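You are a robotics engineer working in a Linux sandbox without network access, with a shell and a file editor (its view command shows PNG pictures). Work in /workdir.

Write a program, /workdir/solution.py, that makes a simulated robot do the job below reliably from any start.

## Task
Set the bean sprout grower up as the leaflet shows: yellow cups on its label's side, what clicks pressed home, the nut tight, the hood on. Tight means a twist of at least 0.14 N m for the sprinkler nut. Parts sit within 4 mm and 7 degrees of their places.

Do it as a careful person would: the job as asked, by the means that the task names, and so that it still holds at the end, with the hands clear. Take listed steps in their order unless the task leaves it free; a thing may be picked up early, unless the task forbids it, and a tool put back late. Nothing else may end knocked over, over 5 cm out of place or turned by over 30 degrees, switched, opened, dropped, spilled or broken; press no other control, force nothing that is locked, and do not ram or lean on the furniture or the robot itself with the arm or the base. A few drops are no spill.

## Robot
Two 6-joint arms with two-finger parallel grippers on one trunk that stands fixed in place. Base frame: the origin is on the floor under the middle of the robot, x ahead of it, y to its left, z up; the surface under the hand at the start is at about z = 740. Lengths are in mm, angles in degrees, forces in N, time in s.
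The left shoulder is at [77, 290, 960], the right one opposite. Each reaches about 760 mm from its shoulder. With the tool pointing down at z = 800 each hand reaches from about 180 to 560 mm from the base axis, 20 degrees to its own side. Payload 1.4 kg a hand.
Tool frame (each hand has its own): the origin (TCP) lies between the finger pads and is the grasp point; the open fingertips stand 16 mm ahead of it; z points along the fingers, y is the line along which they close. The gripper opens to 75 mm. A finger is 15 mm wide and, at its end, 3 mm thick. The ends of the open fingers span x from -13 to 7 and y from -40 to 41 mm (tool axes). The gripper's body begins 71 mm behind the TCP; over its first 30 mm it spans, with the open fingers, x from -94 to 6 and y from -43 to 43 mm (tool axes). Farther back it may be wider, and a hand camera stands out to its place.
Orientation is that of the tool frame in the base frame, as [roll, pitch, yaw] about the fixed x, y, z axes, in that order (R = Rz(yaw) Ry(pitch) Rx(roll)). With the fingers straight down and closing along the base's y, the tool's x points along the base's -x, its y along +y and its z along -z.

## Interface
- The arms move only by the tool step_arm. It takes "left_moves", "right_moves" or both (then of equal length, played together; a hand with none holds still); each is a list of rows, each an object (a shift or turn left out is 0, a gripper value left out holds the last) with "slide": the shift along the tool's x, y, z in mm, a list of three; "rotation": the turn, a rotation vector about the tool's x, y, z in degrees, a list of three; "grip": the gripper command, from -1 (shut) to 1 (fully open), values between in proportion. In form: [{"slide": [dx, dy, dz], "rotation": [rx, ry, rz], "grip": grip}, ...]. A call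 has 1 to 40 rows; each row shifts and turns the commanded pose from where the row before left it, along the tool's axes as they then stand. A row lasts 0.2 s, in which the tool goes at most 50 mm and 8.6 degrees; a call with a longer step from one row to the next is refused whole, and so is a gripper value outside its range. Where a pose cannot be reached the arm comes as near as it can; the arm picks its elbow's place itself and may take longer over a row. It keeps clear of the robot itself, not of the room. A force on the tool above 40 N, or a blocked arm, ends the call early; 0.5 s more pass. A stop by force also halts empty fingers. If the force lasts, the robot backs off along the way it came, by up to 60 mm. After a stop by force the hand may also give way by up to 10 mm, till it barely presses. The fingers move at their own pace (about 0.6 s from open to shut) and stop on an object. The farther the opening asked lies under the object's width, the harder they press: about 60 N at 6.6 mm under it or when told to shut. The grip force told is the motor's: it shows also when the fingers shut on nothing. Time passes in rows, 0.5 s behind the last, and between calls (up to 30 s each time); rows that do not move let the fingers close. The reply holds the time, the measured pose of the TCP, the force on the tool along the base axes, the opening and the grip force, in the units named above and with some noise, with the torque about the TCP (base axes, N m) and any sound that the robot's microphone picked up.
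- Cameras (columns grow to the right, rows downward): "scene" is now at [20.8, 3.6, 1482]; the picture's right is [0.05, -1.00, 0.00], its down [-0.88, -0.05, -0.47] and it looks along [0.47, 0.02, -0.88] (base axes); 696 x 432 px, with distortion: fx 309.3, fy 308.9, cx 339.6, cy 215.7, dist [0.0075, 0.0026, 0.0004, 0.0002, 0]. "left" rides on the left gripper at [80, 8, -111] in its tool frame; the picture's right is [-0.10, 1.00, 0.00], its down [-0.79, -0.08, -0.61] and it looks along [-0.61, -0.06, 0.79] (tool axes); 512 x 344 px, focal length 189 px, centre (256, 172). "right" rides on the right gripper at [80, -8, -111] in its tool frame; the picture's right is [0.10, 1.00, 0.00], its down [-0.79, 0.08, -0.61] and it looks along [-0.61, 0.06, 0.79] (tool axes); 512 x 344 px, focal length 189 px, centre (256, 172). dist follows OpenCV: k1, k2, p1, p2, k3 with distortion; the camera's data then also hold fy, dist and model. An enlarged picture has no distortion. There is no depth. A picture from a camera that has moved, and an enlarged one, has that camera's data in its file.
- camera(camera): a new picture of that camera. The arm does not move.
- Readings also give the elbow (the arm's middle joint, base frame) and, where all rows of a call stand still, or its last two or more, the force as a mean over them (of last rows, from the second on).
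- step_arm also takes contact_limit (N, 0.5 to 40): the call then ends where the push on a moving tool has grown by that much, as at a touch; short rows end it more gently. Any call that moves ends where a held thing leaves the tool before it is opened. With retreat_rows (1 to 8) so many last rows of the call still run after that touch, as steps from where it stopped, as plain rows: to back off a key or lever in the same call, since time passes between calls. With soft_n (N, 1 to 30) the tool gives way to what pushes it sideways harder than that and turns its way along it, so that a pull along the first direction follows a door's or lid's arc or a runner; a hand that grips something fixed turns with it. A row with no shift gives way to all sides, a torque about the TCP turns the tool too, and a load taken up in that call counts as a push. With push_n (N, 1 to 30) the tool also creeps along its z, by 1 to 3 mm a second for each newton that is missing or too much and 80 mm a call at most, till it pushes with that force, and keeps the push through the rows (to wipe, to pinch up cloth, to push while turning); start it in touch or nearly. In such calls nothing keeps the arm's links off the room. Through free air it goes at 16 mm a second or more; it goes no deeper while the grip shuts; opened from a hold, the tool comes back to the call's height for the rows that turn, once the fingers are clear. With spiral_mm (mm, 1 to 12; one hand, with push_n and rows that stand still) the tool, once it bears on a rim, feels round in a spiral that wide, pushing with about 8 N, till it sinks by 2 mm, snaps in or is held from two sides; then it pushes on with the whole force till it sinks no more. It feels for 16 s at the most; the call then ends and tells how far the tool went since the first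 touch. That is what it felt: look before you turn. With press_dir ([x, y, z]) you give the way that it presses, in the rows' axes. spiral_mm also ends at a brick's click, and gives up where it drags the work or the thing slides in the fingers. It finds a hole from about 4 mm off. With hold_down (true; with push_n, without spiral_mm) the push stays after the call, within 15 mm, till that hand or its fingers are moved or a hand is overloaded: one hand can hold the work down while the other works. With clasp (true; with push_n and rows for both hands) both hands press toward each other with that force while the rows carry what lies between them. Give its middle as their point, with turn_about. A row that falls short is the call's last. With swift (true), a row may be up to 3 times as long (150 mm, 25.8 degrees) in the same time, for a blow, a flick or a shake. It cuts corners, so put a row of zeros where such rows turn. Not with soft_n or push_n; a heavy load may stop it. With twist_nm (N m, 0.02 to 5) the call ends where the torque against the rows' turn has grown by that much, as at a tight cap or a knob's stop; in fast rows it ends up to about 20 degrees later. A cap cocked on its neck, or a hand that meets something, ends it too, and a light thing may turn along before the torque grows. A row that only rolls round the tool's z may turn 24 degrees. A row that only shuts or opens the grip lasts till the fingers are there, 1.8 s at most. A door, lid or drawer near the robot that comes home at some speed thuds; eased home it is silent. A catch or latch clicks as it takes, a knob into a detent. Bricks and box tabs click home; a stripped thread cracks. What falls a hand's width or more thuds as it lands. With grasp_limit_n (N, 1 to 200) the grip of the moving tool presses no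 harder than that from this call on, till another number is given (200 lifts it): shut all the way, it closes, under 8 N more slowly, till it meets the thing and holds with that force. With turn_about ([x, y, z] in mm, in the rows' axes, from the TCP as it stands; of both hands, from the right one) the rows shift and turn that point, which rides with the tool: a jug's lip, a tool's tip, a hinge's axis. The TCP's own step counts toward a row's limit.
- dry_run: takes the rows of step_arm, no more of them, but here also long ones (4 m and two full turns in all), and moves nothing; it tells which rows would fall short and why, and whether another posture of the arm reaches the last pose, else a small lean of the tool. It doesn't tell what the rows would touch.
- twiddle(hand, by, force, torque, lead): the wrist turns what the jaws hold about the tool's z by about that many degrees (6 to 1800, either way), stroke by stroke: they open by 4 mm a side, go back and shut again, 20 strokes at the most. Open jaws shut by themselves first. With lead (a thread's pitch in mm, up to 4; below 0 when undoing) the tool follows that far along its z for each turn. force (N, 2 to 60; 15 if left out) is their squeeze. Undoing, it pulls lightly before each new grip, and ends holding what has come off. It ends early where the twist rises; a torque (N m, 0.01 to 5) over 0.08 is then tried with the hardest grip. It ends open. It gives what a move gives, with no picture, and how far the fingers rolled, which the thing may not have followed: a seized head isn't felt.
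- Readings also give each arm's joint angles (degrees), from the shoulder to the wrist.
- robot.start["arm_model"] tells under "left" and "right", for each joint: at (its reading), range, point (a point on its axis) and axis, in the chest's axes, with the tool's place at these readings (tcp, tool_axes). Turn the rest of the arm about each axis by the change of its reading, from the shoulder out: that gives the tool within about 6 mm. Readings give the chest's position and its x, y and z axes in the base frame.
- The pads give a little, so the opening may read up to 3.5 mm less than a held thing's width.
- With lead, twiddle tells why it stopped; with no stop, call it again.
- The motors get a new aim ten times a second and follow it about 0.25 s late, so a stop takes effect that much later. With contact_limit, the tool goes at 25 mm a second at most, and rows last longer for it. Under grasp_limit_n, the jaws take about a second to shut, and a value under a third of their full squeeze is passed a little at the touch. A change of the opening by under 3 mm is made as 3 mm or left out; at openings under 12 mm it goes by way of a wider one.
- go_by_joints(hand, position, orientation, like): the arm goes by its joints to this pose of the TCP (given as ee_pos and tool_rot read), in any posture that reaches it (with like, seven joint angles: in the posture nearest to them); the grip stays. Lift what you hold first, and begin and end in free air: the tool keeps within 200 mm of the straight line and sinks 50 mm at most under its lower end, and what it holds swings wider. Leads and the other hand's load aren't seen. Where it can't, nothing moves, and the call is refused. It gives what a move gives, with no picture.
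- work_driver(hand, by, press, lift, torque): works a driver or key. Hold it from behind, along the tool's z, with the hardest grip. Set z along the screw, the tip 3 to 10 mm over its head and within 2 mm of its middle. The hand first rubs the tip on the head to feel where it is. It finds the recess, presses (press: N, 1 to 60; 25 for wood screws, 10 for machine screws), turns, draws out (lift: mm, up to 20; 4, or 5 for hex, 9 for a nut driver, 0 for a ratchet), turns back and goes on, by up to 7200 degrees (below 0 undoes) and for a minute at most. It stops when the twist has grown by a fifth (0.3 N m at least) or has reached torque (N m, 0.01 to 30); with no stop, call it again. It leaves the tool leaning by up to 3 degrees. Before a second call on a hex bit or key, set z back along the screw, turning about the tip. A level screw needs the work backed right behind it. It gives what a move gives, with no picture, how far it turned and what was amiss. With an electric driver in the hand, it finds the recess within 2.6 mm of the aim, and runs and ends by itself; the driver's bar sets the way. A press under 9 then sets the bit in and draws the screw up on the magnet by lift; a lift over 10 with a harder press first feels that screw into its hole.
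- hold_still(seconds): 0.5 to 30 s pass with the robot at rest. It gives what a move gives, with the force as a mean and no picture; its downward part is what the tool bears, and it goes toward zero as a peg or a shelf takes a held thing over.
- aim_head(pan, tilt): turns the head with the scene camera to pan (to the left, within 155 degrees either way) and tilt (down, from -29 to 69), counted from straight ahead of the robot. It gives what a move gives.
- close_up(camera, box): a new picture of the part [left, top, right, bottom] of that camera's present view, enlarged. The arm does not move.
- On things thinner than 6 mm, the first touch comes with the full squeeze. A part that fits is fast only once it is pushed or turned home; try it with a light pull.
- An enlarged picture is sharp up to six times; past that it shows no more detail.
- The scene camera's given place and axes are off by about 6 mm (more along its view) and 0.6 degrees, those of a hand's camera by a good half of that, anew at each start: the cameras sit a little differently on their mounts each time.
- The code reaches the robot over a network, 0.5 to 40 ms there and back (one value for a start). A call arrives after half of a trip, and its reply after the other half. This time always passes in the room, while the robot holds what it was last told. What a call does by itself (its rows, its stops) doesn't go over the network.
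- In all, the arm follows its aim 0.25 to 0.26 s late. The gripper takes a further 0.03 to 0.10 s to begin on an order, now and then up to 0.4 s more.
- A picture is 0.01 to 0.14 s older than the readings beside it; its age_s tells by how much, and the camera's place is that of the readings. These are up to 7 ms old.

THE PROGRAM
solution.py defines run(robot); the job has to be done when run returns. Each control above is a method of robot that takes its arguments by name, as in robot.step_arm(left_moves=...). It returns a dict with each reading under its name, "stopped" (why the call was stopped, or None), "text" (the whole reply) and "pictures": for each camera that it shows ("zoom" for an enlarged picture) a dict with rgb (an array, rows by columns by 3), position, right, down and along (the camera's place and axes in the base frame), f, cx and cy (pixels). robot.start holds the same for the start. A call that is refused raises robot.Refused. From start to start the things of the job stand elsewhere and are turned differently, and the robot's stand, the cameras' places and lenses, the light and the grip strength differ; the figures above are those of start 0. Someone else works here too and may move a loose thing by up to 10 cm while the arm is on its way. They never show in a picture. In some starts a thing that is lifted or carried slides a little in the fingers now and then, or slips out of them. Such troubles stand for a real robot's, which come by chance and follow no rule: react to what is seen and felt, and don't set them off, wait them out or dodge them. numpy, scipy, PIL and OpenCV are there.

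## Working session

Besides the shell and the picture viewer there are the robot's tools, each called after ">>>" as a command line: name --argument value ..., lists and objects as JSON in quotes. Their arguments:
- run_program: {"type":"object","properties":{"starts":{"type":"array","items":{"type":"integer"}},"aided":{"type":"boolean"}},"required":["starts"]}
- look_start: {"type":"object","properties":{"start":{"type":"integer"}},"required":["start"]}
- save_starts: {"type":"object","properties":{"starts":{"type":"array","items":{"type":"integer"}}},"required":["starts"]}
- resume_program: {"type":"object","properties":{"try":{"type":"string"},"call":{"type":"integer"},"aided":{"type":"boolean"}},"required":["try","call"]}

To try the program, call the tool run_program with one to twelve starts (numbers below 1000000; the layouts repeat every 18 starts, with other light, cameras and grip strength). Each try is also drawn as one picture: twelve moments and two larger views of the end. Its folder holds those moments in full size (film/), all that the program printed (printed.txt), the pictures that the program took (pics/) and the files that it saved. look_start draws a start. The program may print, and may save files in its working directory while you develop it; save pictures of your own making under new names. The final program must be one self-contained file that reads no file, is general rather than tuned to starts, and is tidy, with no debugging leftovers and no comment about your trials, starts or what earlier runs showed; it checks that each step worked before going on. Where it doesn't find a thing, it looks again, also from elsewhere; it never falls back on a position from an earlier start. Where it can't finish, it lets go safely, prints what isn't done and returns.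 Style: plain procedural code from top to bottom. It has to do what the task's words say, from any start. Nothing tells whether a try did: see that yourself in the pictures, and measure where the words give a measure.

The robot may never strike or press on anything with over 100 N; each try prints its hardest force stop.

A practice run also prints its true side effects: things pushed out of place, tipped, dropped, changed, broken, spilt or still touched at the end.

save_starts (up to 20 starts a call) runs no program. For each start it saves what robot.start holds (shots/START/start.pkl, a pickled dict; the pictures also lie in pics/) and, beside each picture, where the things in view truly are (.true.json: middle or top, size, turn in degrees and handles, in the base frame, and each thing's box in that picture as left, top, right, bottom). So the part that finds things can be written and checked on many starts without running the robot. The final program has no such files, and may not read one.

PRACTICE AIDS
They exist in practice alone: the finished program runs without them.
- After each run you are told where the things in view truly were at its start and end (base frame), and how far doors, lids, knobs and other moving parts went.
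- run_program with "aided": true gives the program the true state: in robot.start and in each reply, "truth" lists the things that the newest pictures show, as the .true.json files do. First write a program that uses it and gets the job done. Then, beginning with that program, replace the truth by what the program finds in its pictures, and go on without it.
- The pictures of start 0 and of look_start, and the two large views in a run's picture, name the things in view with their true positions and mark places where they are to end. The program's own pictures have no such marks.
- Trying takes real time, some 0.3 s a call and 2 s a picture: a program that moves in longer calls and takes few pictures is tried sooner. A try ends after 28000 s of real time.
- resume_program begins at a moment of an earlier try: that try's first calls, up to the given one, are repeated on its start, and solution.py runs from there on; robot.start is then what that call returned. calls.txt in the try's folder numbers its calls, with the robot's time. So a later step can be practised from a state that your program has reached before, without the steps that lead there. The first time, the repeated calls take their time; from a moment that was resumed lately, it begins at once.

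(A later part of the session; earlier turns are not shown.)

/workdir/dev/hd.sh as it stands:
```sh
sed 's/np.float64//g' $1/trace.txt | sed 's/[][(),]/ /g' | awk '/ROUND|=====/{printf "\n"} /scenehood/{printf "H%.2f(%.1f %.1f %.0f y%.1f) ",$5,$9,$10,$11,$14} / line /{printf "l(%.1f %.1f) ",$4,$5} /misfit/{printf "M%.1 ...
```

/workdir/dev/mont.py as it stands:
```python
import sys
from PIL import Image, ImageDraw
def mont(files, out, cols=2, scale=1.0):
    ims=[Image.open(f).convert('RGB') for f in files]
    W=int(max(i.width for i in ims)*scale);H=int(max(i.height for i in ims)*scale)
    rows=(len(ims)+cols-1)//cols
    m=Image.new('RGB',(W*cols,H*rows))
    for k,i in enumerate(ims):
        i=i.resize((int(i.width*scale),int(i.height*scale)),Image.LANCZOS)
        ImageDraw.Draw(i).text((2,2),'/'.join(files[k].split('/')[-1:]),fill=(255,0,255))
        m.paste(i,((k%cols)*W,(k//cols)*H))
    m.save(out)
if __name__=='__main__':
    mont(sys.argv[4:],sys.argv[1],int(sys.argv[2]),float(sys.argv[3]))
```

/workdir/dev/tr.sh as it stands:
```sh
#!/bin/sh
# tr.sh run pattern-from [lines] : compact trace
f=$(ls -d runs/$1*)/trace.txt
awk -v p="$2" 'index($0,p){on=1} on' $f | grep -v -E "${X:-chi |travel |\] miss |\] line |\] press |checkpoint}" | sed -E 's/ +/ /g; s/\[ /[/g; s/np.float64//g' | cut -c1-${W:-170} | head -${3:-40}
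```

>>> run_program --starts '[113,117,119,123,127,128,131,135,137,141,145,146]'

```text
start 113: the program ran to its end; ended at 1318 s after 772 calls; force stops 0; side effects: none; picture: runs/052_start113/film.png
truly, at the start (base frame, mm): cup deck middle [480.0, 225.0, 764.0], turned -90.0 degrees; soybean cup middle [440.0, 475.0, 767.0], turned -102.0 degrees; bean weight middle [305.0, 155.0, 764.0], turned -90.0 degrees; soybean cup middle [305.0, -160.0, 776.0], turned -90.0 degrees; bean weight middle [261.0, 84.0, 764.0], turned -13.0 degrees; mung bean cup middle [305.0, -250.0, 776.0], turned -90.0 degrees; bean weight middle [347.0, 15.0, 764.0], turned 179.0 degrees; mung bean cup middle [286.0, 460.0, 767.0], turned -140.0 degrees; bean weight middle [287.0, -79.0, 764.0], turned 81.0 degrees; sprinkler cross middle [305.0, -355.0, 762.0], turned -90.0 degrees; smoked hood middle [480.0, -222.0, 813.0], turned -90.0 degrees; drain cap middle [547.0, -409.0, 759.0], turned -165.0 degrees; water pump middle [574.0, 348.0, 764.0], turned -45.0 degrees; riser pipe middle [450.0, 362.0, 802.0], turned -90.0 degrees; sprinkler nut middle [566.0, -353.0, 756.0], turned -134.0 degrees; grey sprouter board middle [420.0, 0.0, 754.0], turned -90.0 degrees
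truly, at the end (base frame, mm): cup deck middle [479.0, 0.0, 804.0], turned -90.0 degrees; soybean cup middle [439.0, 41.0, 809.0], turned -158.0 degrees; bean weight middle [439.0, -38.0, 837.0], turned -99.0 degrees; soybean cup middle [438.0, -38.0, 809.0], turned -78.0 degrees; bean weight middle [439.0, 41.0, 837.0], turned 7.0 degrees; mung bean cup middle [518.0, -41.0, 809.0], turned -140.0 degrees; bean weight middle [519.0, 40.0, 837.0], turned -172.0 degrees; mung bean cup middle [519.0, 41.0, 809.0], turned 80.0 degrees; bean weight middle [518.0, -40.0, 837.0], turned 65.0 degrees; sprinkler cross middle [480.0, 1.0, 862.0], turned 90.0 degrees; smoked hood middle [478.0, 0.0, 849.0], turned -90.0 degrees; water pump middle [480.0, 0.0, 770.0], turned -90.0 degrees; riser pipe middle [480.0, 0.0, 829.0], turned 42.0 degrees; sprinkler nut middle [480.0, 0.0, 875.0], turned -42.0 degrees

start 117: the program ran to its end; ended at 1235 s after 718 calls; force stops 0; side effects: none; picture: runs/052_start117/film.png
truly, at the start (base frame, mm): cup deck middle [430.0, 125.0, 764.0], turned -90.0 degrees; soybean cup middle [304.0, 370.0, 767.0], turned -95.0 degrees; bean weight middle [306.0, 67.0, 764.0], turned 12.0 degrees; soybean cup middle [255.0, -260.0, 776.0], turned -90.0 degrees; bean weight middle [288.0, -15.0, 764.0], turned -141.0 degrees; mung bean cup middle [255.0, -350.0, 776.0], turned -90.0 degrees; bean weight middle [255.0, -99.0, 764.0], turned -90.0 degrees; mung bean cup middle [255.0, 140.0, 776.0], turned -90.0 degrees; bean weight middle [255.0, -176.0, 764.0], turned -90.0 degrees; sprinkler cross middle [255.0, -455.0, 762.0], turned -90.0 degrees; smoked hood middle [430.0, -322.0, 813.0], turned -90.0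 degrees; drain cap middle [454.0, -535.0, 751.0], turned -13.0 degrees; water pump middle [467.0, 272.0, 764.0], turned 46.0 degrees; riser pipe middle [400.0, 262.0, 802.0], turned -90.0 degrees; sprinkler nut middle [386.0, -521.0, 750.0], turned 130.0 degrees; sprouter tank middle [430.0, -100.0, 774.0], turned -90.0 degrees
truly, at the end (base frame, mm): cup deck middle [429.0, -100.0, 804.0], turned -90.0 degrees; soybean cup middle [389.0, -58.0, 809.0], turned 178.0 degrees; bean weight middle [389.0, -57.0, 837.0], turned 5.0 degrees; soybean cup middle [388.0, -141.0, 809.0], turned -120.0 degrees; bean weight middle [469.0, -61.0, 837.0], turned 178.0 degrees; mung bean cup middle [468.0, -140.0, 809.0], turned -15.0 degrees; bean weight middle [468.0, -140.0, 837.0], turned -134.0 degrees; mung bean cup middle [469.0, -60.0, 809.0], turned -110.0 degrees; bean weight middle [389.0, -140.0, 837.0], turned -129.0 degrees; sprinkler cross middle [429.0, -101.0, 862.0], turned -90.0 degrees; smoked hood middle [429.0, -99.0, 849.0], turned -90.0 degrees; riser pipe middle [430.0, -100.0, 829.0], turned 41.0 degrees; sprinkler nut middle [430.0, -100.0, 875.0], turned -120.0 degrees; blue shorts middle [570.0, 441.0, 777.0], its own corners (two of the hem, then the upper outer ends) [[559.0, 396.0, 745.0], [689.0, 405.0, 745.0], [688.0, 509.0, 750.0], [539.0, 535.0, 746.0]], the middle of its top edge [645.0, 462.0, 745.0], 18% lying open; washing basket middle [590.0, 448.0, 780.0], turned 0.0 degrees

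start 119: the program ran to its end; ended at 1303 s after 779 calls; force stops 0; side effects: none; picture: runs/052_start119/film.png
truly, at the start (base frame, mm): cup deck middle [530.0, 225.0, 764.0], turned -90.0 degrees; soybean cup middle [346.0, 256.0, 776.0], turned -2.0 degrees; bean weight middle [291.0, 150.0, 762.0], turned -122.0 degrees; soybean cup middle [353.0, -148.0, 776.0], turned 83.0 degrees; bean weight middle [355.0, 78.0, 764.0], turned -90.0 degrees; mung bean cup middle [355.0, -250.0, 776.0], turned -90.0 degrees; bean weight middle [335.0, -5.0, 764.0], turned -59.0 degrees; mung bean cup middle [440.0, 381.0, 776.0], turned 172.0 degrees; bean weight middle [355.0, -76.0, 764.0], turned -90.0 degrees; sprinkler cross middle [355.0, -355.0, 762.0], turned -90.0 degrees; smoked hood middle [530.0, -222.0, 813.0], turned -90.0 degrees; drain cap middle [536.0, -408.0, 759.0], turned -103.0 degrees; water pump middle [354.0, 364.0, 764.0], turned 124.0 degrees; riser pipe middle [500.0, 362.0, 802.0], turned -90.0 degrees; sprinkler nut middle [599.0, -378.0, 756.0], turned -59.0 degrees; grey sprouter board middle [470.0, 0.0, 754.0], turned -90.0 degrees
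truly, at the end (base frame, mm): cup deck middle [528.0, -1.0, 804.0], turned -89.0 degrees; soybean cup middle [489.0, 38.0, 809.0], turned -12.0 degrees; bean weight middle [567.0, -41.0, 837.0], turned 99.0 degrees; soybean cup middle [490.0, -42.0, 809.0], turned 147.0 degrees; bean weight middle [490.0, 37.0, 837.0], turned -86.0 degrees; mung bean cup middle [567.0, -40.0, 809.0], turned -119.0 degrees; bean weight middle [565.0, 42.0, 837.0], turned -30.0 degrees; mung bean cup middle [566.0, 41.0, 809.0], turned 89.0 degrees; bean weight middle [491.0, -42.0, 837.0], turned -101.0 degrees; sprinkler cross middle [528.0, -1.0, 862.0], turned -89.0 degrees; smoked hood middle [527.0, -1.0, 849.0], turned -89.0 degrees; water pump middle [528.0, -1.0, 770.0], turned 90.0 degrees; riser pipe middle [529.0, -1.0, 829.0], turned 138.0 degrees; sprinkler nut middle [529.0, -1.0, 875.0], turned 126.0 degrees
near right cup: the right arm was stopped: stopped in row 5 (right hand): the held thing left the tool; the commanded pose is now the measured one

start 123: the program ran to its end; ended at 2401 s after 1238 calls; force stops 0; side effects: sprout weight1 is still touched; picture: runs/052_start123/film.png
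truly, at the start (base frame, mm): cup deck middle [530.0, 175.0, 764.0], turned -90.0 degrees; soybean cup middle [348.0, 258.0, 776.0], turned 114.0 degrees; bean weight middle [328.0, 137.0, 764.0], turned 99.0 degrees; soybean cup middle [366.0, -183.0, 776.0], turned -93.0 degrees; bean weight middle [355.0, 28.0, 764.0], turned -90.0 degrees; mung bean cup middle [355.0, -300.0, 776.0], turned -90.0 degrees; bean weight middle [291.0, -51.0, 762.0], turned 157.0 degrees; mung bean cup middle [439.0, 318.0, 776.0], turned -3.0 degrees; bean weight middle [386.0, -51.0, 764.0], turned -45.0 degrees; sprinkler cross middle [355.0, -405.0, 762.0], turned -90.0 degrees; smoked hood middle [530.0, -272.0, 813.0], turned -90.0 degrees; drain cap middle [502.0, -504.0, 750.0], turned 37.0 degrees; water pump middle [420.0, 411.0, 755.0], turned -95.0 degrees; riser pipe middle [500.0, 312.0, 802.0], turned -90.0 degrees; sprinkler nut middle [550.0, -470.0, 751.0], turned 61.0 degrees; blue shorts middle [670.0, 491.0, 777.0], its own corners (two of the hem, then the upper outer ends) [[659.0, 446.0, 745.0], [789.0, 455.0, 745.0], [788.0, 559.0, 750.0], [640.0, 585.0, 746.0]], the middle of its top edge [745.0, 512.0, 745.0], 18% lying open
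truly, at the end (base frame, mm): cup deck middle [530.0, -49.0, 804.0], turned -89.0 degrees; soybean cup middle [488.0, -11.0, 809.0], turned 80.0 degrees; bean weight middle [320.0, 113.0, 764.0], turned 94.0 degrees; soybean cup middle [490.0, -88.0, 809.0], turned -64.0 degrees; bean weight middle [584.0, -6.0, 863.0], turned -169.0 degrees; mung bean cup middle [572.0, -88.0, 809.0], turned -106.0 degrees; bean weight middle [284.0, -51.0, 760.0], turned 159.0 degrees; mung bean cup middle [573.0, -6.0, 816.0], turned -115.0 degrees; bean weight middle [491.0, 132.0, 764.0], turned -143.0 degrees; smoked hood middle [531.0, -272.0, 813.0], turned -90.0 degrees; water pump middle [531.0, -50.0, 770.0], turned -90.0 degrees; riser pipe middle [531.0, -50.0, 829.0], turned -127.0 degrees; sprouter tank middle [531.0, -50.0, 774.0], turned -90.0 degrees; grey sprouter board middle [471.0, -50.0, 754.0], turned -90.0 degrees; sprouter leaflet middle [786.0, -9.0, 873.0], turned -87.0 degrees
far left weight: the weight is not seen in the fingers
far left weight: the weight is not seen in the fingers
far left weight: the left hand does not see the tank
far left weight: the weight does not go in
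far left weight: the weight is not seen in the fingers
far left weight: the left hand does not see the tank
far left weight: the weight has slid too far in the fingers
far left weight: the left hand does not see the tank
far left weight: the weight does not go in
far left weight: the weight is not seen in the fingers
dev time limit

start 127: the program ran to its end; ended at 1670 s after 974 calls; force stops 0; side effects: none; picture: runs/052_start127/film.png
truly, at the start (base frame, mm): cup deck middle [430.0, 225.0, 764.0], turned -90.0 degrees; soybean cup middle [322.0, 474.0, 767.0], turned -67.0 degrees; bean weight middle [257.0, 168.0, 764.0], turned -63.0 degrees; soybean cup middle [255.0, -160.0, 776.0], turned -90.0 degrees; bean weight middle [255.0, 78.0, 764.0], turned -90.0 degrees; mung bean cup middle [287.0, -250.0, 776.0], turned -13.0 degrees; bean weight middle [255.0, 1.0, 764.0], turned -90.0 degrees; mung bean cup middle [265.0, 291.0, 776.0], turned -123.0 degrees; bean weight middle [216.0, -71.0, 764.0], turned -149.0 degrees; sprinkler cross middle [255.0, -355.0, 762.0], turned -90.0 degrees; smoked hood middle [430.0, -222.0, 813.0], turned -90.0 degrees; drain cap middle [340.0, -355.0, 759.0], turned -90.0 degrees; water pump middle [588.0, 330.0, 755.0], turned -108.0 degrees; riser pipe middle [400.0, 362.0, 802.0], turned -90.0 degrees; sprinkler nut middle [470.0, -392.0, 756.0], turned -63.0 degrees; grey sprouter board middle [370.0, 0.0, 754.0], turned -90.0 degrees
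truly, at the end (base frame, mm): cup deck middle [429.0, 0.0, 804.0], turned -180.0 degrees; soybean cup middle [388.0, 41.0, 809.0], turned -138.0 degrees; bean weight middle [470.0, 41.0, 837.0], turned -34.0 degrees; soybean cup middle [388.0, -42.0, 809.0], turned -102.0 degrees; bean weight middle [388.0, 41.0, 837.0], turned -65.0 degrees; mung bean cup middle [468.0, -40.0, 809.0], turned -36.0 degrees; bean weight middle [469.0, -39.0, 837.0], turned -133.0 degrees; mung bean cup middle [470.0, 41.0, 809.0], turned -142.0 degrees; bean weight middle [388.0, -42.0, 837.0], turned -136.0 degrees; sprinkler cross middle [431.0, 0.0, 862.0], turned -88.0 degrees; smoked hood middle [417.0, 0.0, 856.0], turned -90.0 degrees; drain cap middle [430.0, -48.0, 765.0], turned 30.0 degrees; riser pipe middle [430.0, 0.0, 829.0], turned 46.0 degrees; sprinkler nut middle [430.0, 0.0, 875.0], turned 67.0 degrees; blue shorts middle [570.0, 541.0, 777.0], its own corners (two of the hem, then the upper outer ends) [[559.0, 496.0, 745.0], [689.0, 505.0, 745.0], [688.0, 609.0, 750.0], [540.0, 635.0, 746.0]], the middle of its top edge [645.0, 562.0, 745.0], 18% lying open; washing basket middle [590.0, 548.0, 780.0], turned 0.0 degrees
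far right cup: the right arm was stopped: stopped in row 5 (right hand): the held thing left the tool; the commanded pose is now the measured one
hood: the hood does not go on
hood: the hood does not go on
hood: the hood does not go on

start 128: the program ran to its end; ended at 1319 s after 786 calls; force stops 0; side effects: none; picture: runs/052_start128/film.png
truly, at the start (base frame, mm): cup deck middle [430.0, 275.0, 764.0], turned -90.0 degrees; soybean cup middle [248.0, 512.0, 767.0], turned 109.0 degrees; bean weight middle [190.0, 109.0, 762.0], turned -10.0 degrees; soybean cup middle [290.0, -107.0, 776.0], turned -90.0 degrees; bean weight middle [207.0, -115.0, 764.0], turned 30.0 degrees; mung bean cup middle [255.0, -200.0, 776.0], turned -90.0 degrees; bean weight middle [206.0, 38.0, 764.0], turned -160.0 degrees; mung bean cup middle [255.0, 238.0, 776.0], turned 104.0 degrees; bean weight middle [255.0, -26.0, 764.0], turned -90.0 degrees; sprinkler cross middle [255.0, -305.0, 762.0], turned -90.0 degrees; smoked hood middle [430.0, -172.0, 813.0], turned -90.0 degrees; drain cap middle [378.0, -436.0, 751.0], turned 41.0 degrees; water pump middle [276.0, 320.0, 764.0], turned -8.0 degrees; riser pipe middle [400.0, 412.0, 802.0], turned -90.0 degrees; sprinkler nut middle [447.0, -303.0, 756.0], turned 75.0 degrees; grey sprouter board middle [370.0, 50.0, 754.0], turned -90.0 degrees
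truly, at the end (base frame, mm): cup deck middle [429.0, 49.0, 804.0], turned -90.0 degrees; soybean cup middle [388.0, 90.0, 809.0], turned 3.0 degrees; bean weight middle [389.0, 8.0, 837.0], turned -86.0 degrees; soybean cup middle [388.0, 8.0, 809.0], turned 170.0 degrees; bean weight middle [470.0, 11.0, 837.0], turned -81.0 degrees; mung bean cup middle [470.0, 88.0, 809.0], turned -104.0 degrees; bean weight middle [388.0, 90.0, 837.0], turned 179.0 degrees; mung bean cup middle [468.0, 11.0, 809.0], turned 121.0 degrees; bean weight middle [471.0, 89.0, 837.0], turned -33.0 degrees; sprinkler cross middle [430.0, 51.0, 862.0], turned -179.0 degrees; smoked hood middle [429.0, 49.0, 849.0], turned -90.0 degrees; water pump middle [430.0, 50.0, 770.0], turned -90.0 degrees; riser pipe middle [430.0, 50.0, 829.0], turned 39.0 degrees; sprinkler nut middle [430.0, 50.0, 875.0], turned 109.0 degrees; blue shorts middle [570.0, 591.0, 777.0], its own corners (two of the hem, then the upper outer ends) [[559.0, 546.0, 745.0], [689.0, 555.0, 745.0], [688.0, 659.0, 750.0], [540.0, 685.0, 746.0]], the middle of its top edge [645.0, 612.0, 745.0], 18% lying open

start 131: the program ran to its end; ended at 1422 s after 826 calls; force stops 0; side effects: none; picture: runs/052_start131/film.png
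truly, at the start (base frame, mm): cup deck middle [480.0, 225.0, 764.0], turned -90.0 degrees; soybean cup middle [440.0, 475.0, 767.0], turned -102.0 degrees; bean weight middle [305.0, 155.0, 764.0], turned -90.0 degrees; soybean cup middle [305.0, -160.0, 776.0], turned -90.0 degrees; bean weight middle [261.0, 84.0, 764.0], turned -13.0 degrees; mung bean cup middle [305.0, -250.0, 776.0], turned -90.0 degrees; bean weight middle [347.0, 15.0, 764.0], turned 179.0 degrees; mung bean cup middle [286.0, 460.0, 767.0], turned -140.0 degrees; bean weight middle [287.0, -79.0, 764.0], turned 81.0 degrees; sprinkler cross middle [305.0, -355.0, 762.0], turned -90.0 degrees; smoked hood middle [480.0, -222.0, 813.0], turned -90.0 degrees; drain cap middle [547.0, -409.0, 759.0], turned -165.0 degrees; water pump middle [574.0, 348.0, 764.0], turned -45.0 degrees; riser pipe middle [450.0, 362.0, 802.0], turned -90.0 degrees; sprinkler nut middle [566.0, -353.0, 756.0], turned -134.0 degrees; grey sprouter board middle [420.0, 0.0, 754.0], turned -90.0 degrees
truly, at the end (base frame, mm): cup deck middle [480.0, 1.0, 804.0], turned 180.0 degrees; soybean cup middle [441.0, 41.0, 809.0], turned -167.0 degrees; bean weight middle [441.0, -38.0, 837.0], turned -100.0 degrees; soybean cup middle [441.0, -39.0, 809.0], turned -87.0 degrees; bean weight middle [442.0, 41.0, 837.0], turned 3.0 degrees; mung bean cup middle [519.0, -40.0, 809.0], turned -139.0 degrees; bean weight middle [520.0, 42.0, 837.0], turned -161.0 degrees; mung bean cup middle [519.0, 42.0, 809.0], turned 78.0 degrees; bean weight middle [520.0, -39.0, 837.0], turned 64.0 degrees; sprinkler cross middle [481.0, 1.0, 862.0], turned 94.0 degrees; smoked hood middle [479.0, 1.0, 849.0], turned -90.0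 degrees; water pump middle [480.0, 0.0, 770.0], turned -90.0 degrees; riser pipe middle [480.0, 0.0, 829.0], turned 36.0 degrees; sprinkler nut middle [480.0, 0.0, 875.0], turned -98.0 degrees
deck: the left arm was stopped: stopped in row 5 (left hand): the held thing left the tool; the commanded pose is now the measured one

start 135: the program ran to its end; ended at 1467 s after 854 calls; force stops 0; side effects: none; picture: runs/052_start135/film.png
truly, at the start (base frame, mm): cup deck middle [430.0, 125.0, 764.0], turned -90.0 degrees; soybean cup middle [304.0, 370.0, 767.0], turned -95.0 degrees; bean weight middle [306.0, 67.0, 764.0], turned 12.0 degrees; soybean cup middle [255.0, -260.0, 776.0], turned -90.0 degrees; bean weight middle [288.0, -15.0, 764.0], turned -141.0 degrees; mung bean cup middle [255.0, -350.0, 776.0], turned -90.0 degrees; bean weight middle [255.0, -99.0, 764.0], turned -90.0 degrees; mung bean cup middle [255.0, 140.0, 776.0], turned -90.0 degrees; bean weight middle [255.0, -176.0, 764.0], turned -90.0 degrees; sprinkler cross middle [255.0, -455.0, 762.0], turned -90.0 degrees; smoked hood middle [430.0, -322.0, 813.0], turned -90.0 degrees; drain cap middle [454.0, -535.0, 751.0], turned -13.0 degrees; water pump middle [467.0, 272.0, 764.0], turned 46.0 degrees; riser pipe middle [400.0, 262.0, 802.0], turned -90.0 degrees; sprinkler nut middle [386.0, -521.0, 750.0], turned 130.0 degrees; sprouter tank middle [430.0, -100.0, 774.0], turned -90.0 degrees
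truly, at the end (base frame, mm): cup deck middle [430.0, -100.0, 804.0], turned -91.0 degrees; soybean cup middle [391.0, -60.0, 809.0], turned 176.0 degrees; bean weight middle [391.0, -59.0, 837.0], turned 10.0 degrees; soybean cup middle [388.0, -140.0, 809.0], turned -118.0 degrees; bean weight middle [470.0, -61.0, 837.0], turned 180.0 degrees; mung bean cup middle [468.0, -141.0, 809.0], turned -20.0 degrees; bean weight middle [469.0, -141.0, 837.0], turned -131.0 degrees; mung bean cup middle [470.0, -61.0, 809.0], turned -108.0 degrees; bean weight middle [389.0, -140.0, 837.0], turned -127.0 degrees; sprinkler cross middle [431.0, -100.0, 862.0], turned 179.0 degrees; smoked hood middle [429.0, -100.0, 849.0], turned -90.0 degrees; drain cap middle [430.0, -148.0, 765.0], turned 92.0 degrees; water pump middle [430.0, -100.0, 770.0], turned -1.0 degrees; riser pipe middle [430.0, -100.0, 829.0], turned 43.0 degrees; sprinkler nut middle [430.0, -100.0, 875.0], turned -95.0 degrees; blue shorts middle [570.0, 441.0, 777.0], its own corners (two of the hem, then the upper outer ends) [[559.0, 396.0, 745.0], [689.0, 405.0, 745.0], [688.0, 509.0, 750.0], [539.0, 535.0, 746.0]], the middle of its top edge [645.0, 462.0, 745.0], 18% lying open
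deck: the deck does not sit right

start 137: the program ran to its end; ended at 1372 s after 829 calls; force stops 0; side effects: none; picture: runs/052_start137/film.png
truly, at the start (base frame, mm): cup deck middle [530.0, 225.0, 764.0], turned -90.0 degrees; soybean cup middle [346.0, 256.0, 776.0], turned -2.0 degrees; bean weight middle [291.0, 150.0, 762.0], turned -122.0 degrees; soybean cup middle [353.0, -148.0, 776.0], turned 83.0 degrees; bean weight middle [355.0, 78.0, 764.0], turned -90.0 degrees; mung bean cup middle [355.0, -250.0, 776.0], turned -90.0 degrees; bean weight middle [335.0, -5.0, 764.0], turned -59.0 degrees; mung bean cup middle [440.0, 381.0, 776.0], turned 172.0 degrees; bean weight middle [355.0, -76.0, 764.0], turned -90.0 degrees; sprinkler cross middle [355.0, -355.0, 762.0], turned -90.0 degrees; smoked hood middle [530.0, -222.0, 813.0], turned -90.0 degrees; drain cap middle [536.0, -408.0, 759.0], turned -103.0 degrees; water pump middle [354.0, 364.0, 764.0], turned 124.0 degrees; riser pipe middle [500.0, 362.0, 802.0], turned -90.0 degrees; sprinkler nut middle [599.0, -378.0, 756.0], turned -59.0 degrees; grey sprouter board middle [470.0, 0.0, 754.0], turned -90.0 degrees
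truly, at the end (base frame, mm): cup deck middle [529.0, -1.0, 804.0], turned -90.0 degrees; soybean cup middle [489.0, 41.0, 809.0], turned -57.0 degrees; bean weight middle [570.0, -42.0, 837.0], turned 97.0 degrees; soybean cup middle [490.0, -39.0, 809.0], turned 91.0 degrees; bean weight middle [490.0, 41.0, 837.0], turned -81.0 degrees; mung bean cup middle [570.0, -42.0, 809.0], turned -25.0 degrees; bean weight middle [568.0, 40.0, 837.0], turned -42.0 degrees; mung bean cup middle [569.0, 39.0, 809.0], turned 79.0 degrees; bean weight middle [490.0, -41.0, 837.0], turned -98.0 degrees; sprinkler cross middle [530.0, 1.0, 862.0], turned -177.0 degrees; smoked hood middle [531.0, 1.0, 849.0], turned 0.0 degrees; drain cap middle [530.0, -48.0, 765.0], turned -119.0 degrees; water pump middle [530.0, 0.0, 770.0], turned 90.0 degrees; riser pipe middle [530.0, 0.0, 829.0], turned 35.0 degrees; sprinkler nut middle [530.0, 0.0, 875.0], turned 33.0 degrees
near left cup: the left arm was stopped: stopped in row 5 (left hand): the held thing left the tool; the commanded pose is now the measured one
nut: the nut and the cross are not seen on the riser

start 141: the program ran to its end; ended at 1463 s after 842 calls; force stops 0; side effects: none; picture: runs/052_start141/film.png
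truly, at the start (base frame, mm): cup deck middle [530.0, 175.0, 764.0], turned -90.0 degrees; soybean cup middle [348.0, 258.0, 776.0], turned 114.0 degrees; bean weight middle [328.0, 137.0, 764.0], turned 99.0 degrees; soybean cup middle [366.0, -183.0, 776.0], turned -93.0 degrees; bean weight middle [355.0, 28.0, 764.0], turned -90.0 degrees; mung bean cup middle [355.0, -300.0, 776.0], turned -90.0 degrees; bean weight middle [291.0, -51.0, 762.0], turned 157.0 degrees; mung bean cup middle [439.0, 318.0, 776.0], turned -3.0 degrees; bean weight middle [386.0, -51.0, 764.0], turned -45.0 degrees; sprinkler cross middle [355.0, -405.0, 762.0], turned -90.0 degrees; smoked hood middle [530.0, -272.0, 813.0], turned -90.0 degrees; drain cap middle [502.0, -504.0, 750.0], turned 37.0 degrees; water pump middle [420.0, 411.0, 755.0], turned -95.0 degrees; riser pipe middle [500.0, 312.0, 802.0], turned -90.0 degrees; sprinkler nut middle [550.0, -470.0, 751.0], turned 61.0 degrees; grey sprouter board middle [470.0, -50.0, 754.0], turned -90.0 degrees
truly, at the end (base frame, mm): cup deck middle [530.0, -50.0, 804.0], turned -90.0 degrees; soybean cup middle [489.0, -9.0, 809.0], turned 87.0 degrees; bean weight middle [490.0, -90.0, 837.0], turned 100.0 degrees; soybean cup middle [488.0, -89.0, 809.0], turned -78.0 degrees; bean weight middle [572.0, -11.0, 837.0], turned -121.0 degrees; mung bean cup middle [569.0, -91.0, 809.0], turned -108.0 degrees; bean weight middle [489.0, -9.0, 837.0], turned -72.0 degrees; mung bean cup middle [571.0, -11.0, 809.0], turned -85.0 degrees; bean weight middle [570.0, -92.0, 837.0], turned -69.0 degrees; sprinkler cross middle [530.0, -50.0, 862.0], turned -179.0 degrees; smoked hood middle [530.0, -50.0, 849.0], turned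 -91.0 degrees; drain cap middle [531.0, -98.0, 765.0], turned 68.0 degrees; water pump middle [531.0, -50.0, 770.0], turned -90.0 degrees; riser pipe middle [531.0, -50.0, 829.0], turned 113.0 degrees; sprinkler nut middle [531.0, -50.0, 875.0], turned -90.0 degrees

start 145: the program ran to its end; ended at 1454 s after 834 calls; force stops 0; side effects: none; picture: runs/052_start145/film.png
truly, at the start (base frame, mm): cup deck middle [430.0, 225.0, 764.0], turned -90.0 degrees; soybean cup middle [322.0, 474.0, 767.0], turned -67.0 degrees; bean weight middle [257.0, 168.0, 764.0], turned -63.0 degrees; soybean cup middle [255.0, -160.0, 776.0], turned -90.0 degrees; bean weight middle [255.0, 78.0, 764.0], turned -90.0 degrees; mung bean cup middle [287.0, -250.0, 776.0], turned -13.0 degrees; bean weight middle [255.0, 1.0, 764.0], turned -90.0 degrees; mung bean cup middle [265.0, 291.0, 776.0], turned -123.0 degrees; bean weight middle [216.0, -71.0, 764.0], turned -149.0 degrees; sprinkler cross middle [255.0, -355.0, 762.0], turned -90.0 degrees; smoked hood middle [430.0, -222.0, 813.0], turned -90.0 degrees; drain cap middle [340.0, -355.0, 759.0], turned -90.0 degrees; water pump middle [588.0, 330.0, 755.0], turned -108.0 degrees; riser pipe middle [400.0, 362.0, 802.0], turned -90.0 degrees; sprinkler nut middle [470.0, -392.0, 756.0], turned -63.0 degrees; grey sprouter board middle [370.0, 0.0, 754.0], turned -90.0 degrees
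truly, at the end (base frame, mm): cup deck middle [429.0, 0.0, 804.0], turned -90.0 degrees; soybean cup middle [390.0, 41.0, 809.0], turned -143.0 degrees; bean weight middle [469.0, 38.0, 837.0], turned -37.0 degrees; soybean cup middle [390.0, -41.0, 809.0], turned -111.0 degrees; bean weight middle [391.0, 41.0, 837.0], turned -60.0 degrees; mung bean cup middle [468.0, -42.0, 809.0], turned 139.0 degrees; bean weight middle [469.0, -41.0, 837.0], turned -138.0 degrees; mung bean cup middle [469.0, 39.0, 809.0], turned -146.0 degrees; bean weight middle [389.0, -42.0, 837.0], turned -134.0 degrees; sprinkler cross middle [431.0, -1.0, 862.0], turned -177.0 degrees; smoked hood middle [430.0, 1.0, 849.0], turned 0.0 degrees; riser pipe middle [430.0, 0.0, 829.0], turned 29.0 degrees; sprinkler nut middle [430.0, 0.0, 875.0], turned 46.0 degrees; blue shorts middle [570.0, 541.0, 777.0], its own corners (two of the hem, then the upper outer ends) [[559.0, 496.0, 745.0], [689.0, 505.0, 745.0], [688.0, 609.0, 750.0], [540.0, 635.0, 746.0]], the middle of its top edge [645.0, 562.0, 745.0], 18% lying open
drain cap: the right arm fell short

start 146: the program ran to its end; ended at 1704 s after 1061 calls; force stops 0; side effects: none; picture: runs/052_start146/film.png
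truly, at the start (base frame, mm): cup deck middle [430.0, 275.0, 764.0], turned -90.0 degrees; soybean cup middle [248.0, 512.0, 767.0], turned 109.0 degrees; bean weight middle [190.0, 109.0, 762.0], turned -10.0 degrees; soybean cup middle [290.0, -107.0, 776.0], turned -90.0 degrees; bean weight middle [207.0, -115.0, 764.0], turned 30.0 degrees; mung bean cup middle [255.0, -200.0, 776.0], turned -90.0 degrees; bean weight middle [206.0, 38.0, 764.0], turned -160.0 degrees; mung bean cup middle [255.0, 238.0, 776.0], turned 104.0 degrees; bean weight middle [255.0, -26.0, 764.0], turned -90.0 degrees; sprinkler cross middle [255.0, -305.0, 762.0], turned -90.0 degrees; smoked hood middle [430.0, -172.0, 813.0], turned -90.0 degrees; drain cap middle [378.0, -436.0, 751.0], turned 41.0 degrees; water pump middle [276.0, 320.0, 764.0], turned -8.0 degrees; riser pipe middle [400.0, 412.0, 802.0], turned -90.0 degrees; sprinkler nut middle [447.0, -303.0, 756.0], turned 75.0 degrees; grey sprouter board middle [370.0, 50.0, 754.0], turned -90.0 degrees
truly, at the end (base frame, mm): cup deck middle [430.0, 49.0, 804.0], turned -90.0 degrees; soybean cup middle [389.0, 88.0, 809.0], turned 0.0 degrees; bean weight middle [392.0, 9.0, 837.0], turned 5.0 degrees; soybean cup middle [391.0, 10.0, 809.0], turned -27.0 degrees; bean weight middle [390.0, 89.0, 837.0], turned 38.0 degrees; mung bean cup middle [471.0, 88.0, 809.0], turned -103.0 degrees; bean weight middle [471.0, 86.0, 837.0], turned -56.0 degrees; mung bean cup middle [471.0, 10.0, 809.0], turned 124.0 degrees; bean weight middle [471.0, 10.0, 837.0], turned -125.0 degrees; sprinkler cross middle [430.0, 49.0, 862.0], turned 180.0 degrees; smoked hood middle [435.0, -169.0, 813.0], turned -92.0 degrees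; water pump middle [430.0, 50.0, 770.0], turned -90.0 degrees; riser pipe middle [430.0, 50.0, 829.0], turned 43.0 degrees; sprinkler nut middle [430.0, 50.0, 875.0], turned 120.0 degrees; blue shorts middle [570.0, 591.0, 777.0], its own corners (two of the hem, then the upper outer ends) [[559.0, 546.0, 745.0], [689.0, 555.0, 745.0], [688.0, 659.0, 750.0], [540.0, 685.0, 746.0]], the middle of its top edge [645.0, 612.0, 745.0], 18% lying open
hood: the hood does not go on
hood: the hood does not go on
hood: the hood does not go on
hood: no hand can take the hood
hood: no hand can take the hood
hood: no hand can take the hood
hood: no hand can take the hood
hood: no hand can take the hood
hood: no hand can take the hood
hood: no hand can take the hood
hood: no hand can take the hood
hood: no hand can take the hood
Not done: hood
```

```bash
cd /workdir; for s in 127 146; do echo "== $s"; awk '/===== hood/{on=1} on' runs/052_start$s/trace.txt > /tmp/t/trace.txt 2>/dev/null || (mkdir -p /tmp/t; awk '/===== hood/{on=1} on' runs/052_start$s/trace.txt > /tmp/t/trace.txt); sh dev/hd.sh /tmp/t | cut -c1-900; done; for s in 113 117 119 128 131 135 137 141 145; do echo "== $s";  awk '/===== hood/{on=1} on' runs/052_start$s/trace.txt > /tmp/t/trace.txt; sh dev/hd.sh /tmp/t | cut -c1-500; done
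```

```text
== 127

H0.52(-2.0 -7.4 162 y0.4) H0.54(2.0 -6.4 153 y0.2) H0.52(-0.9 -0.9 56 y-0.0) H0.68(4.3 0.7 44 y-0.1) l(-6.1 -2.2) l(0.3 1.5) l(1.3 2.2) l(-0.0 0.7) lowered(-2.1 -3.4 5) down(2.0 1.6 -3) H0.52(-6.4 -2.1 23 y-0.7) H0.72(5.6 0.1 24 y-0.2) M6.3/-3 H0.72(5.1 5.5 63 y-0.3) H0.74(2.6 2.7 58 y0.0) l(-0.4 -0.8) lowered(-2.5 -1.1 4) down(0.7 0.9 -3) H0.47(-7.4 -5.0 24 y-1.7) H0.68(6.7 -1.0 25 y-1.4) M9.1/-1 H0.73(4.3 4.2 64 y-0.5) l(-0.6 -1.1) l(0.9 0.2) lowered(-3.3 -1.9 4) down(-2.7 -2.9 -5) H0.52(2.4 -6.4 27 y-1.4) H0.72(8.0 -1.8 26 y-1.4) M10.4/-0 H0.74(5.3 1.9 61 y-0.6) H0.74(3.8 0.3 54 y0.3) l(-2.8 0.5) l(-0.1 2.8) l(0.9 1.0) l(-1.1 0.3) l(-0.2 -0.2) lowered(-1.0 -0.2 10) down(0.3 0.7 -2) H0.53(-0.9 -4.3 24 y-2.6) H0.72(5.9 -0.6 25 y-2.2) M9.7/-1 H0.75(22.5 16.6 63 y0.4) H0.74(18.8 14.4 57 y0.7) H0.76(20.7 16.5 59 y-0.5)  758 1308s  TROUBLE the hood does not go on 

H0.50(-1.7 -4.4 162 y179.6) H0.56(-1.6 -10.9 162 y-179.9) H0.50(1.2 0.3 57 y179.8) H0.52(0.1 0.2 60 y179.8) l(2.7 1.7) l(-0.1 0.3) lowered(-2.6 -1.9 22) H0.52(3.2 1.5 62 y-179.8) H0.55(-2.0 1.3 64 y-179.6) l(5.9 1.4) l(4.0 0.7) l(-2.7 -0.9) l(-1.2 -0.0) l(0.2 -0.5) lowered(-3.5 -6.1 25) H0.54(0.4 3.8 62 y179.2) H0.55(-2.0 3.8 62 y179.4) l(5.5 -1.4) l(4.1 -0.3) l(3.6 0.1) l(-0.1 -0.8) lowered(-2.6 -7.2 23) H0.55(3.6 8.3 63 y-179.5) H0.56(3.3 8.4 64 y-179.5) H0.56(4.5 10.3 63 y-179.1) H0.59(9.6 7.6 67 y-179.6) H0.56(8.6 5.7 64 y179.8) H0.57(9.0 5.6 63 y179.7) H0.58(8.4 6.0 64 y179.9) H0.56(7.5 5.8 65 y-179.9) H0.58(7.3 5.9 65 y-179.9) H0.57(7.5 5.9 65 y-179.7) H0.56(7.4 5.8 66 y-179.7)  825 1428s  TROUBLE the hood does not go on 

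H0.46(-8.5 -0.6 156 y-0.2) H0.50(-4.8 -6.1 160 y0.4) H0.49(2.6 -0.4 61 y0.6) H0.50(2.0 -0.5 62 y0.7) l(1.0 3.5) l(0.6 -1.3) l(1.9 1.3) l(-1.3 -1.2) l(-1.7 -1.6) l(0.8 0.8) l(2.0 2.6) l(-1.5 -2.3) l(1.7 1.2) l(-0.8 -1.7) l(-1.0 -0.1) lowered(2.9 4.0 22) H0.52(6.1 2.7 61 y-0.3) H0.52(6.1 2.7 61 y-0.3) H0.51(1.3 -1.2 60 y-0.3) H0.51(1.4 -1.2 60 y-0.3) l(1.1 3.7) l(0.2 3.3) l(0.2 2.9) l(-0.0 3.1) l(0.4 2.8) l(0.3 2.5) l(0.1 2.8) l(-0.2 2.8) l(0.3 2.8) l(0.2 2.5) l(-0.6 0.4) lowered(4.6 1.5 23) H0.51(-0.3 3.4 63 y0.6) H0.51(-0.9 3.2 65 y0.6) l(4.5 0.3) l(-2.1 -2.7) l(1.5 2.3) l(-1.7 -2.1) l(2.1 2.5) l(0.4 -0.2) lowered(3.5 3.4 24) H0.54(5.7 4.4 62 y-0.1) H0.53(5.7 4.4 62 y-0.1) l(-2.8 -1.6) l(-3.5 -0.8) l(-3.5 -0.4) l(-3.0 -0.4) l(-2.8 -0.6) l(-2.5 -0.3) l(-2.3 -0.3) l(-2.7 0.3) l(-2.0 -0.4) l(-2.6 0.2) l(-2.2 -0.0) l(-1.6 -0.3) lowered(7.7 2.4 24) H0.52(1.7 3.8 64 y-0.0) H0.54(8.4 3.6 65 y-0

H0.50(-6.2 1.3 156 y89.5) H0.58(-0.9 0.9 153 y89.6) H0.72(6.4 -2.1 53 y90.2) H0.74(5.9 -1.4 62 y90.5) H0.77(3.4 -3.5 59 y90.0) l(-1.0 1.7) l(-1.3 1.1) l(-0.1 -0.3) lowered(2.7 3.0 3) down(0.1 0.0 -2) H0.78(0.6 1.3 31 y89.8) M1.6/-4 
== 146

H0.47(-9.8 -8.7 159 y0.4) H0.49(-10.3 -8.8 160 y0.4) H0.51(2.9 -2.0 60 y-0.1) H0.53(1.8 -2.2 62 y-0.1) l(0.7 4.8) l(0.7 -0.0) lowered(0.5 0.9 16) H0.45(4.8 -4.9 56 y-0.7) H0.47(-6.6 -4.3 53 y0.2) H0.49(3.6 5.4 61 y0.2) H0.49(3.2 5.4 61 y0.1) l(-0.8 -2.9) l(-0.7 -1.6) l(-0.3 0.7) lowered(1.6 1.8 18) H0.50(3.5 2.5 62 y-0.2) H0.51(13.5 -0.6 66 y-1.2) H0.53(5.2 7.6 66 y0.4) H0.54(-8.3 7.8 66 y1.0) H0.49(4.2 -1.8 58 y-0.5) H0.50(4.9 -1.6 57 y-0.5) l(-3.3 3.3) l(-0.8 0.5) lowered(3.5 2.1 17) H0.53(3.2 1.8 59 y-0.0) H0.55(7.9 -1.1 62 y-0.6) H0.53(0.2 7.0 61 y0.7) H0.53(-14.3 7.4 59 y1.4) H0.50(5.0 -0.2 61 y-0.5) H0.51(5.6 0.0 60 y-0.5)  813 1391s  TROUBLE the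 hood does not go on 

H0.49(-6.6 3.2 157 y-0.8) H0.53(-3.1 4.2 162 y-0.5) H0.51(1.4 -2.0 61 y0.3) H0.52(-2.3 -1.4 66 y0.4) l(7.2 -1.6) l(2.5 -0.9) l(-0.8 1.5) l(-0.8 1.5) l(-1.5 0.9) l(0.5 -0.4) lowered(0.1 -1.9 17) H0.55(3.0 -9.2 61 y0.5) H0.56(8.2 -10.0 65 y0.5) H0.52(-2.4 -2.3 57 y-0.9) H0.54(-4.7 7.4 61 y-0.9) H0.55(4.6 0.3 61 y0.9) H0.57(11.7 0.3 63 y0.9) H0.54(2.6 -2.9 58 y-0.5) H0.55(-5.6 -2.6 59 y-0.5) H0.54(3.0 -2.2 61 y0.0) H0.55(11.0 -13.3 61 y-0.2) H0.53(4.7 7.1 61 y-0.2) H0.54(4.1 7.3 62 y-0.3) H0.54(3.8 1.2 60 y0.2) H0.54(3.3 1.0 61 y0.2) l(0.1 -3.1) l(2.2 -2.8) l(-0.9 -0.2) lowered(9.9 -5.4 23) H0.48(3.5 -1.6 60 y-0.5) H0.51(3.4 -6.9 62 y0.4)  875 1483s  TROUBLE the hood does not go on 

H0.57(-0.7 -11.4 162 y88.9) H0.57(-0.7 -11.5 162 y88.9) H0.49(2.2 5.3 55 y90.3) H0.51(1.2 4.3 58 y90.0) l(0.8 -2.9) l(-0.3 0.2) lowered(4.0 -0.9 10) H0.56(0.8 2.3 56 y90.1) H0.56(0.6 2.3 55 y90.1) l(0.9 -1.2) l(0.8 0.4) lowered(0.7 0.3 16) H0.56(-0.4 -0.3 57 y89.6) H0.56(-0.4 -0.3 57 y89.6) l(2.2 1.7) l(2.4 0.8) l(-0.2 -0.6) lowered(1.3 -0.4 16) H0.54(5.0 2.3 61 y89.8) H0.54(5.1 2.3 61 y89.8) l(-2.3 -0.3) l(-1.5 -3.0) l(-1.0 0.7) l(-0.2 0.3) lowered(2.2 0.4 12) H0.52(3.0 2.2 61 y89.9) H0.52(3.1 2.2 61 y89.9) l(-0.3 -0.2) lowered(1.9 -0.0 12) H0.53(1.2 5.8 60 y90.5) H0.53(1.2 6.0 60 y90.5) H0.53(-1.5 -2.8 57 y89.2) H0.53(-1.9 -2.6 58 y89.2) l(4.0 4.2) l(3.2 1.1) l(0.2 -1.1) l(0.9 0.5) lowered(0.4 -0.7 18) H0.51(6.0 4.7 65 y91.2) H0.57(6.5 1.9 65 y90.5) H0.54(1.3 1.1 57 y89.2) H0.55(1.7 1.2 56 y89.2) l(-0.0 -0.0) lowered(0.8 -0.6 14)  940 1586s  TROUBLE the hood does not go on 

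 958 1615s  TROUBLE no hand can take the hood 

 971 1624s  TROUBLE no hand can take the hood 

 983 1632s  TROUBLE no hand can take the hood 

 995 1640s  TROUBLE no hand can take the hood 

 1007 1655s  TROUBLE no hand can take the hood 

 1020 1664s  TROUBLE no hand can take the hood 

 1032 1672s  TROUBLE no hand can take the hood 

 1044 1680s  TROUBLE no hand can take the hood 

 1056 1695s  TROUBLE no hand can take the hood 
== 113

H0.74(-4.3 -1.6 158 y-1.1) H0.73(0.9 1.4 60 y0.2) l(1.4 0.7) l(1.6 -0.9) l(0.2 -0.4) lowered(-1.4 -1.4 5) down(-1.2 -0.2 0) H0.74(-0.4 -0.6 35 y0.0) M0.7/-0 
== 117

H0.83(-5.9 -1.1 156 y-1.0) H0.79(2.3 2.4 57 y0.5) l(0.1 -1.0) lowered(-0.8 0.1 5) down(0.6 0.5 -2) H0.80(2.5 0.3 32 y0.8) M3.8/-2 
== 119

H0.69(-1.2 -1.5 158 y-0.2) H0.71(-0.7 -1.3 58 y-0.1) l(2.7 2.8) l(0.3 0.4) lowered(-0.1 -1.5 11) H0.68(4.5 1.9 65 y-0.1) l(-0.8 0.7) l(-0.8 0.1) lowered(-1.3 -2.1 4) down(-0.9 1.1 1) H0.69(0.6 1.6 35 y1.0) M3.2/-0 
== 128

H0.71(-4.6 -5.2 154 y0.3) H0.68(1.9 2.6 60 y0.1) l(0.2 -0.4) lowered(-1.3 -1.3 7) down(0.7 -0.2 1) H0.68(-0.5 -0.3 37 y-0.1) M0.7/1 
== 131

H0.72(-2.3 -2.9 156 y-0.3) H0.71(2.1 1.2 60 y-0.1) l(0.2 0.8) lowered(-1.0 -2.1 7) down(-1.7 0.4 0) H0.71(-0.8 -0.4 35 y-0.0) M0.8/-1 
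== 135

H0.78(-2.2 -2.5 157 y0.2) H0.76(1.8 3.6 55 y-0.1) l(-0.2 -2.7) l(1.4 -0.3) l(0.3 0.1) lowered(-2.0 -0.4 10) down(1.2 -2.6 -2) H0.71(1.1 -0.4 32 y-0.2) M1.5/-2 
== 137


H0.77(-4.6 -3.3 157 y88.4) H0.73(1.2 0.1 59 y90.0) l(1.0 1.2) l(0.8 0.1) lowered(-1.1 2.8 6) down(0.7 -0.7 1) H0.75(0.8 -0.5 37 y89.5) M1.6/2 
== 141

H0.77(-0.3 -1.0 161 y-0.8) H0.73(1.1 1.3 57 y0.0) l(0.8 -0.2) lowered(-0.8 -0.3 6) down(0.7 -0.5 2) H0.69(-0.1 -0.1 37 y0.4) M0.8/1 
== 145


H0.75(-5.0 -8.6 160 y88.9) H0.75(1.4 2.3 53 y90.3) l(-0.7 -1.8) l(-0.9 -0.7) l(-1.1 -0.3) l(1.3 1.2) l(-0.4 -0.3) lowered(-1.1 1.4 8) down(0.5 -0.1 1) H0.70(-0.0 1.7 37 y90.2) M2.0/1 bash: /tmp/t/trace.txt: No such file or directory
```

```bash
cd /workdir && for s in 127 146 128; do echo "== $s"; W=150 sh dev/tr.sh 052_start$s '===== hood' 16; done
```

```text
== 127
[693 1206s] ===== hood
[693 1206s] grip left hood lean 45 yaw 305 305 cost 82 35 25
[693 1206s] grip right hood lean 30 yaw 35 35 cost 53 25 26
[693 1206s] plan right hood cost 53 lean 30 [423.93 -216.39 749.13]
[697 1216s] v273 sight 0.83 [-1.37 -4.23 -4.32] [-0.48 0.99 0.05] [4.33 3.78 2.62 1.07 1.11 2.06]
[700 1220s] v274 near 0.80 [1.28 -1.05 1.22] [-1.08 -0.54 -7.02]
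[702 1222s] width 27.4
[704 1224s] v275 load 0.79 [-0.04 -0.15 0.39] [0.35 0.13 -0.02] 27.4 52.9
[706 1229s] v276 scenetank 0.39 [-0.13 -0.81 0.03] [-0.01 0. 0.06]
[707 1229s] v277 scenehood 0.52 [-0.28 -5.44 -0.45] [-1.98 -7.39 161.62] [0.09 -1.03 0.44]
[707 1229s] v278 scenehood 0.54 [3.77 -4.41 -9.26] [2.02 -6.44 152.77] [-0.3 -0.37 0.23]
[710 1235s] v279 scenetank 0.37 [0.43 -0.55 -0.04] [0.01 -0.01 0.14]
[710 1235s] v280 scenehood 0.52 [0.01 -1.37 -0.02] [-0.92 -0.9 56.04] [0.34 -0.23 -0.04]
[710 1235s] v281 scenehood 0.68 [5.21 0.11 -12.51] [4.35 0.68 43.6 ] [0.12 0.34 -0.09]
[714 1244s] lowered [-2.1 -3.43 4.79] [-0.24 1.63 -0.81] F [-1.4, -1.0, -3.1] w 27.4
[715 1246s] down [1.98 1.58 -2.75] [0.12 -0.01 0.01] F [4.0, 4.1, -3.8] w 27.4
== 146
[773 1327s] ===== hood
[773 1327s] grip left hood lean 40 yaw 305 305 cost 65 26 25
[773 1327s] grip right hood lean 40 yaw 30 30 cost 62 24 25
[773 1327s] plan right hood cost 62 lean 40 [424.76 -173.72 749.26]
[777 1337s] v288 sight 0.84 [2.95 -4.04 -2.78] [0.11 0.23 0.05] [4.43 3.86 3.01 1.08 1.11 2.05]
[780 1341s] v289 near 0.81 [0.74 -0.69 0.76] [-1.3 -0.29 -6.37]
[782 1343s] width 27.3
[784 1345s] v290 load 0.74 [0.91 -0. 0.26] [0.25 0.17 0.09] 27.3 57.3
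[786 1350s] v291 scenetank 0.36 [0.21 -1.14 0.06] [-0.01 -0.01 -0.17]
[787 1350s] v292 scenehood 0.47 [-7.61 -5.29 -2.95] [-9.79 -8.74 159.31] [-1.09 0.87 0.38]
[787 1350s] v293 scenehood 0.49 [-8.1 -5.36 -2.47] [-10.27 -8.81 159.8 ] [-1.09 0.93 0.42]
[790 1356s] v294 scenetank 0.33 [0.4 -0.22 -0.14] [0. 0. -0.11]
[790 1356s] v295 scenehood 0.51 [2.4 -1.94 2.91] [2.88 -1.99 60.32] [0.31 -1. -0.07]
[790 1356s] v296 scenehood 0.53 [1.38 -2.17 4.18] [1.84 -2.23 61.59] [0.27 -0.88 -0.09]
[792 1361s] lowered [0.46 0.87 16.05] [0.19 -0.21 0.27] F [-2.6, -3.2, 0.8] w 27.3
[794 1362s] v297 scenetank 0.36 [0.39 3.46 0.29] [0.01 0. -0.04]
== 128
[756 1272s] ===== hood
[756 1272s] grip left hood lean 40 yaw 310 310 cost 65 27 25
[756 1272s] grip right hood lean 40 yaw 30 30 cost 62 25 25
[756 1272s] plan right hood cost 62 lean 40 [431.46 -174.18 749.01]
[760 1282s] v276 sight 0.80 [0.23 1.19 -1.07] [0.18 -0.49 0.14] [4.38 3.84 2.93 1.08 1.11 2.05]
[762 1284s] v277 near 0.72 [-0.48 -0.56 -0.81] [1.44 0.78 -5.69]
[764 1287s] width 27.4
[766 1288s] v278 load 0.69 [-0.19 0.02 0.16] [0.02 0.07 0.02] 27.4 57.2
[768 1293s] v279 scenetank 0.55 [-1. -0.57 -1.02] [0. -0.02 -0.04]
[769 1293s] v280 scenehood 0.71 [-0.89 -2.36 -4.8 ] [-4.58 -5.16 153.99] [-1.08 1.15 0.33]
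[772 1298s] v281 scenetank 0.48 [-1.01 -0.86 -0.12] [0.01 -0.02 -0.19]
[772 1298s] v282 scenehood 0.68 [1.44 -0.5 -1.63] [1.92 2.65 60.07] [0.66 -0.55 0.11]
[773 1300s] lowered [-1.3 -1.32 7.45] [-0.7 0.71 0.11] F [-0.8, -1.2, -2.3] w 27.0
[774 1302s] down [0.65 -0.2 1.3 ] [0.22 -0. -0.46] F [2.8, 3.5, -0.4] w 27.0
[778 1306s] v283 scenetank 0.49 [-0.32 -0.4 -1.56] [0.01 -0. -0.07]
[778 1306s] v284 scenehood 0.68 [0.17 1.19 1.19] [-0.51 -0.3 36.65] [-0.05 -0.32 -0.15]
```

```bash
cd /workdir && python3 dev/mont.py /tmp/m.png 2 1 runs/052_start127/v279_* runs/052_start127/v280_* runs/052_start127/v281_* runs/052_start146/v295_* runs/052_start128/v281_* runs/052_start128/v282_*
```

```text
(no output)
```

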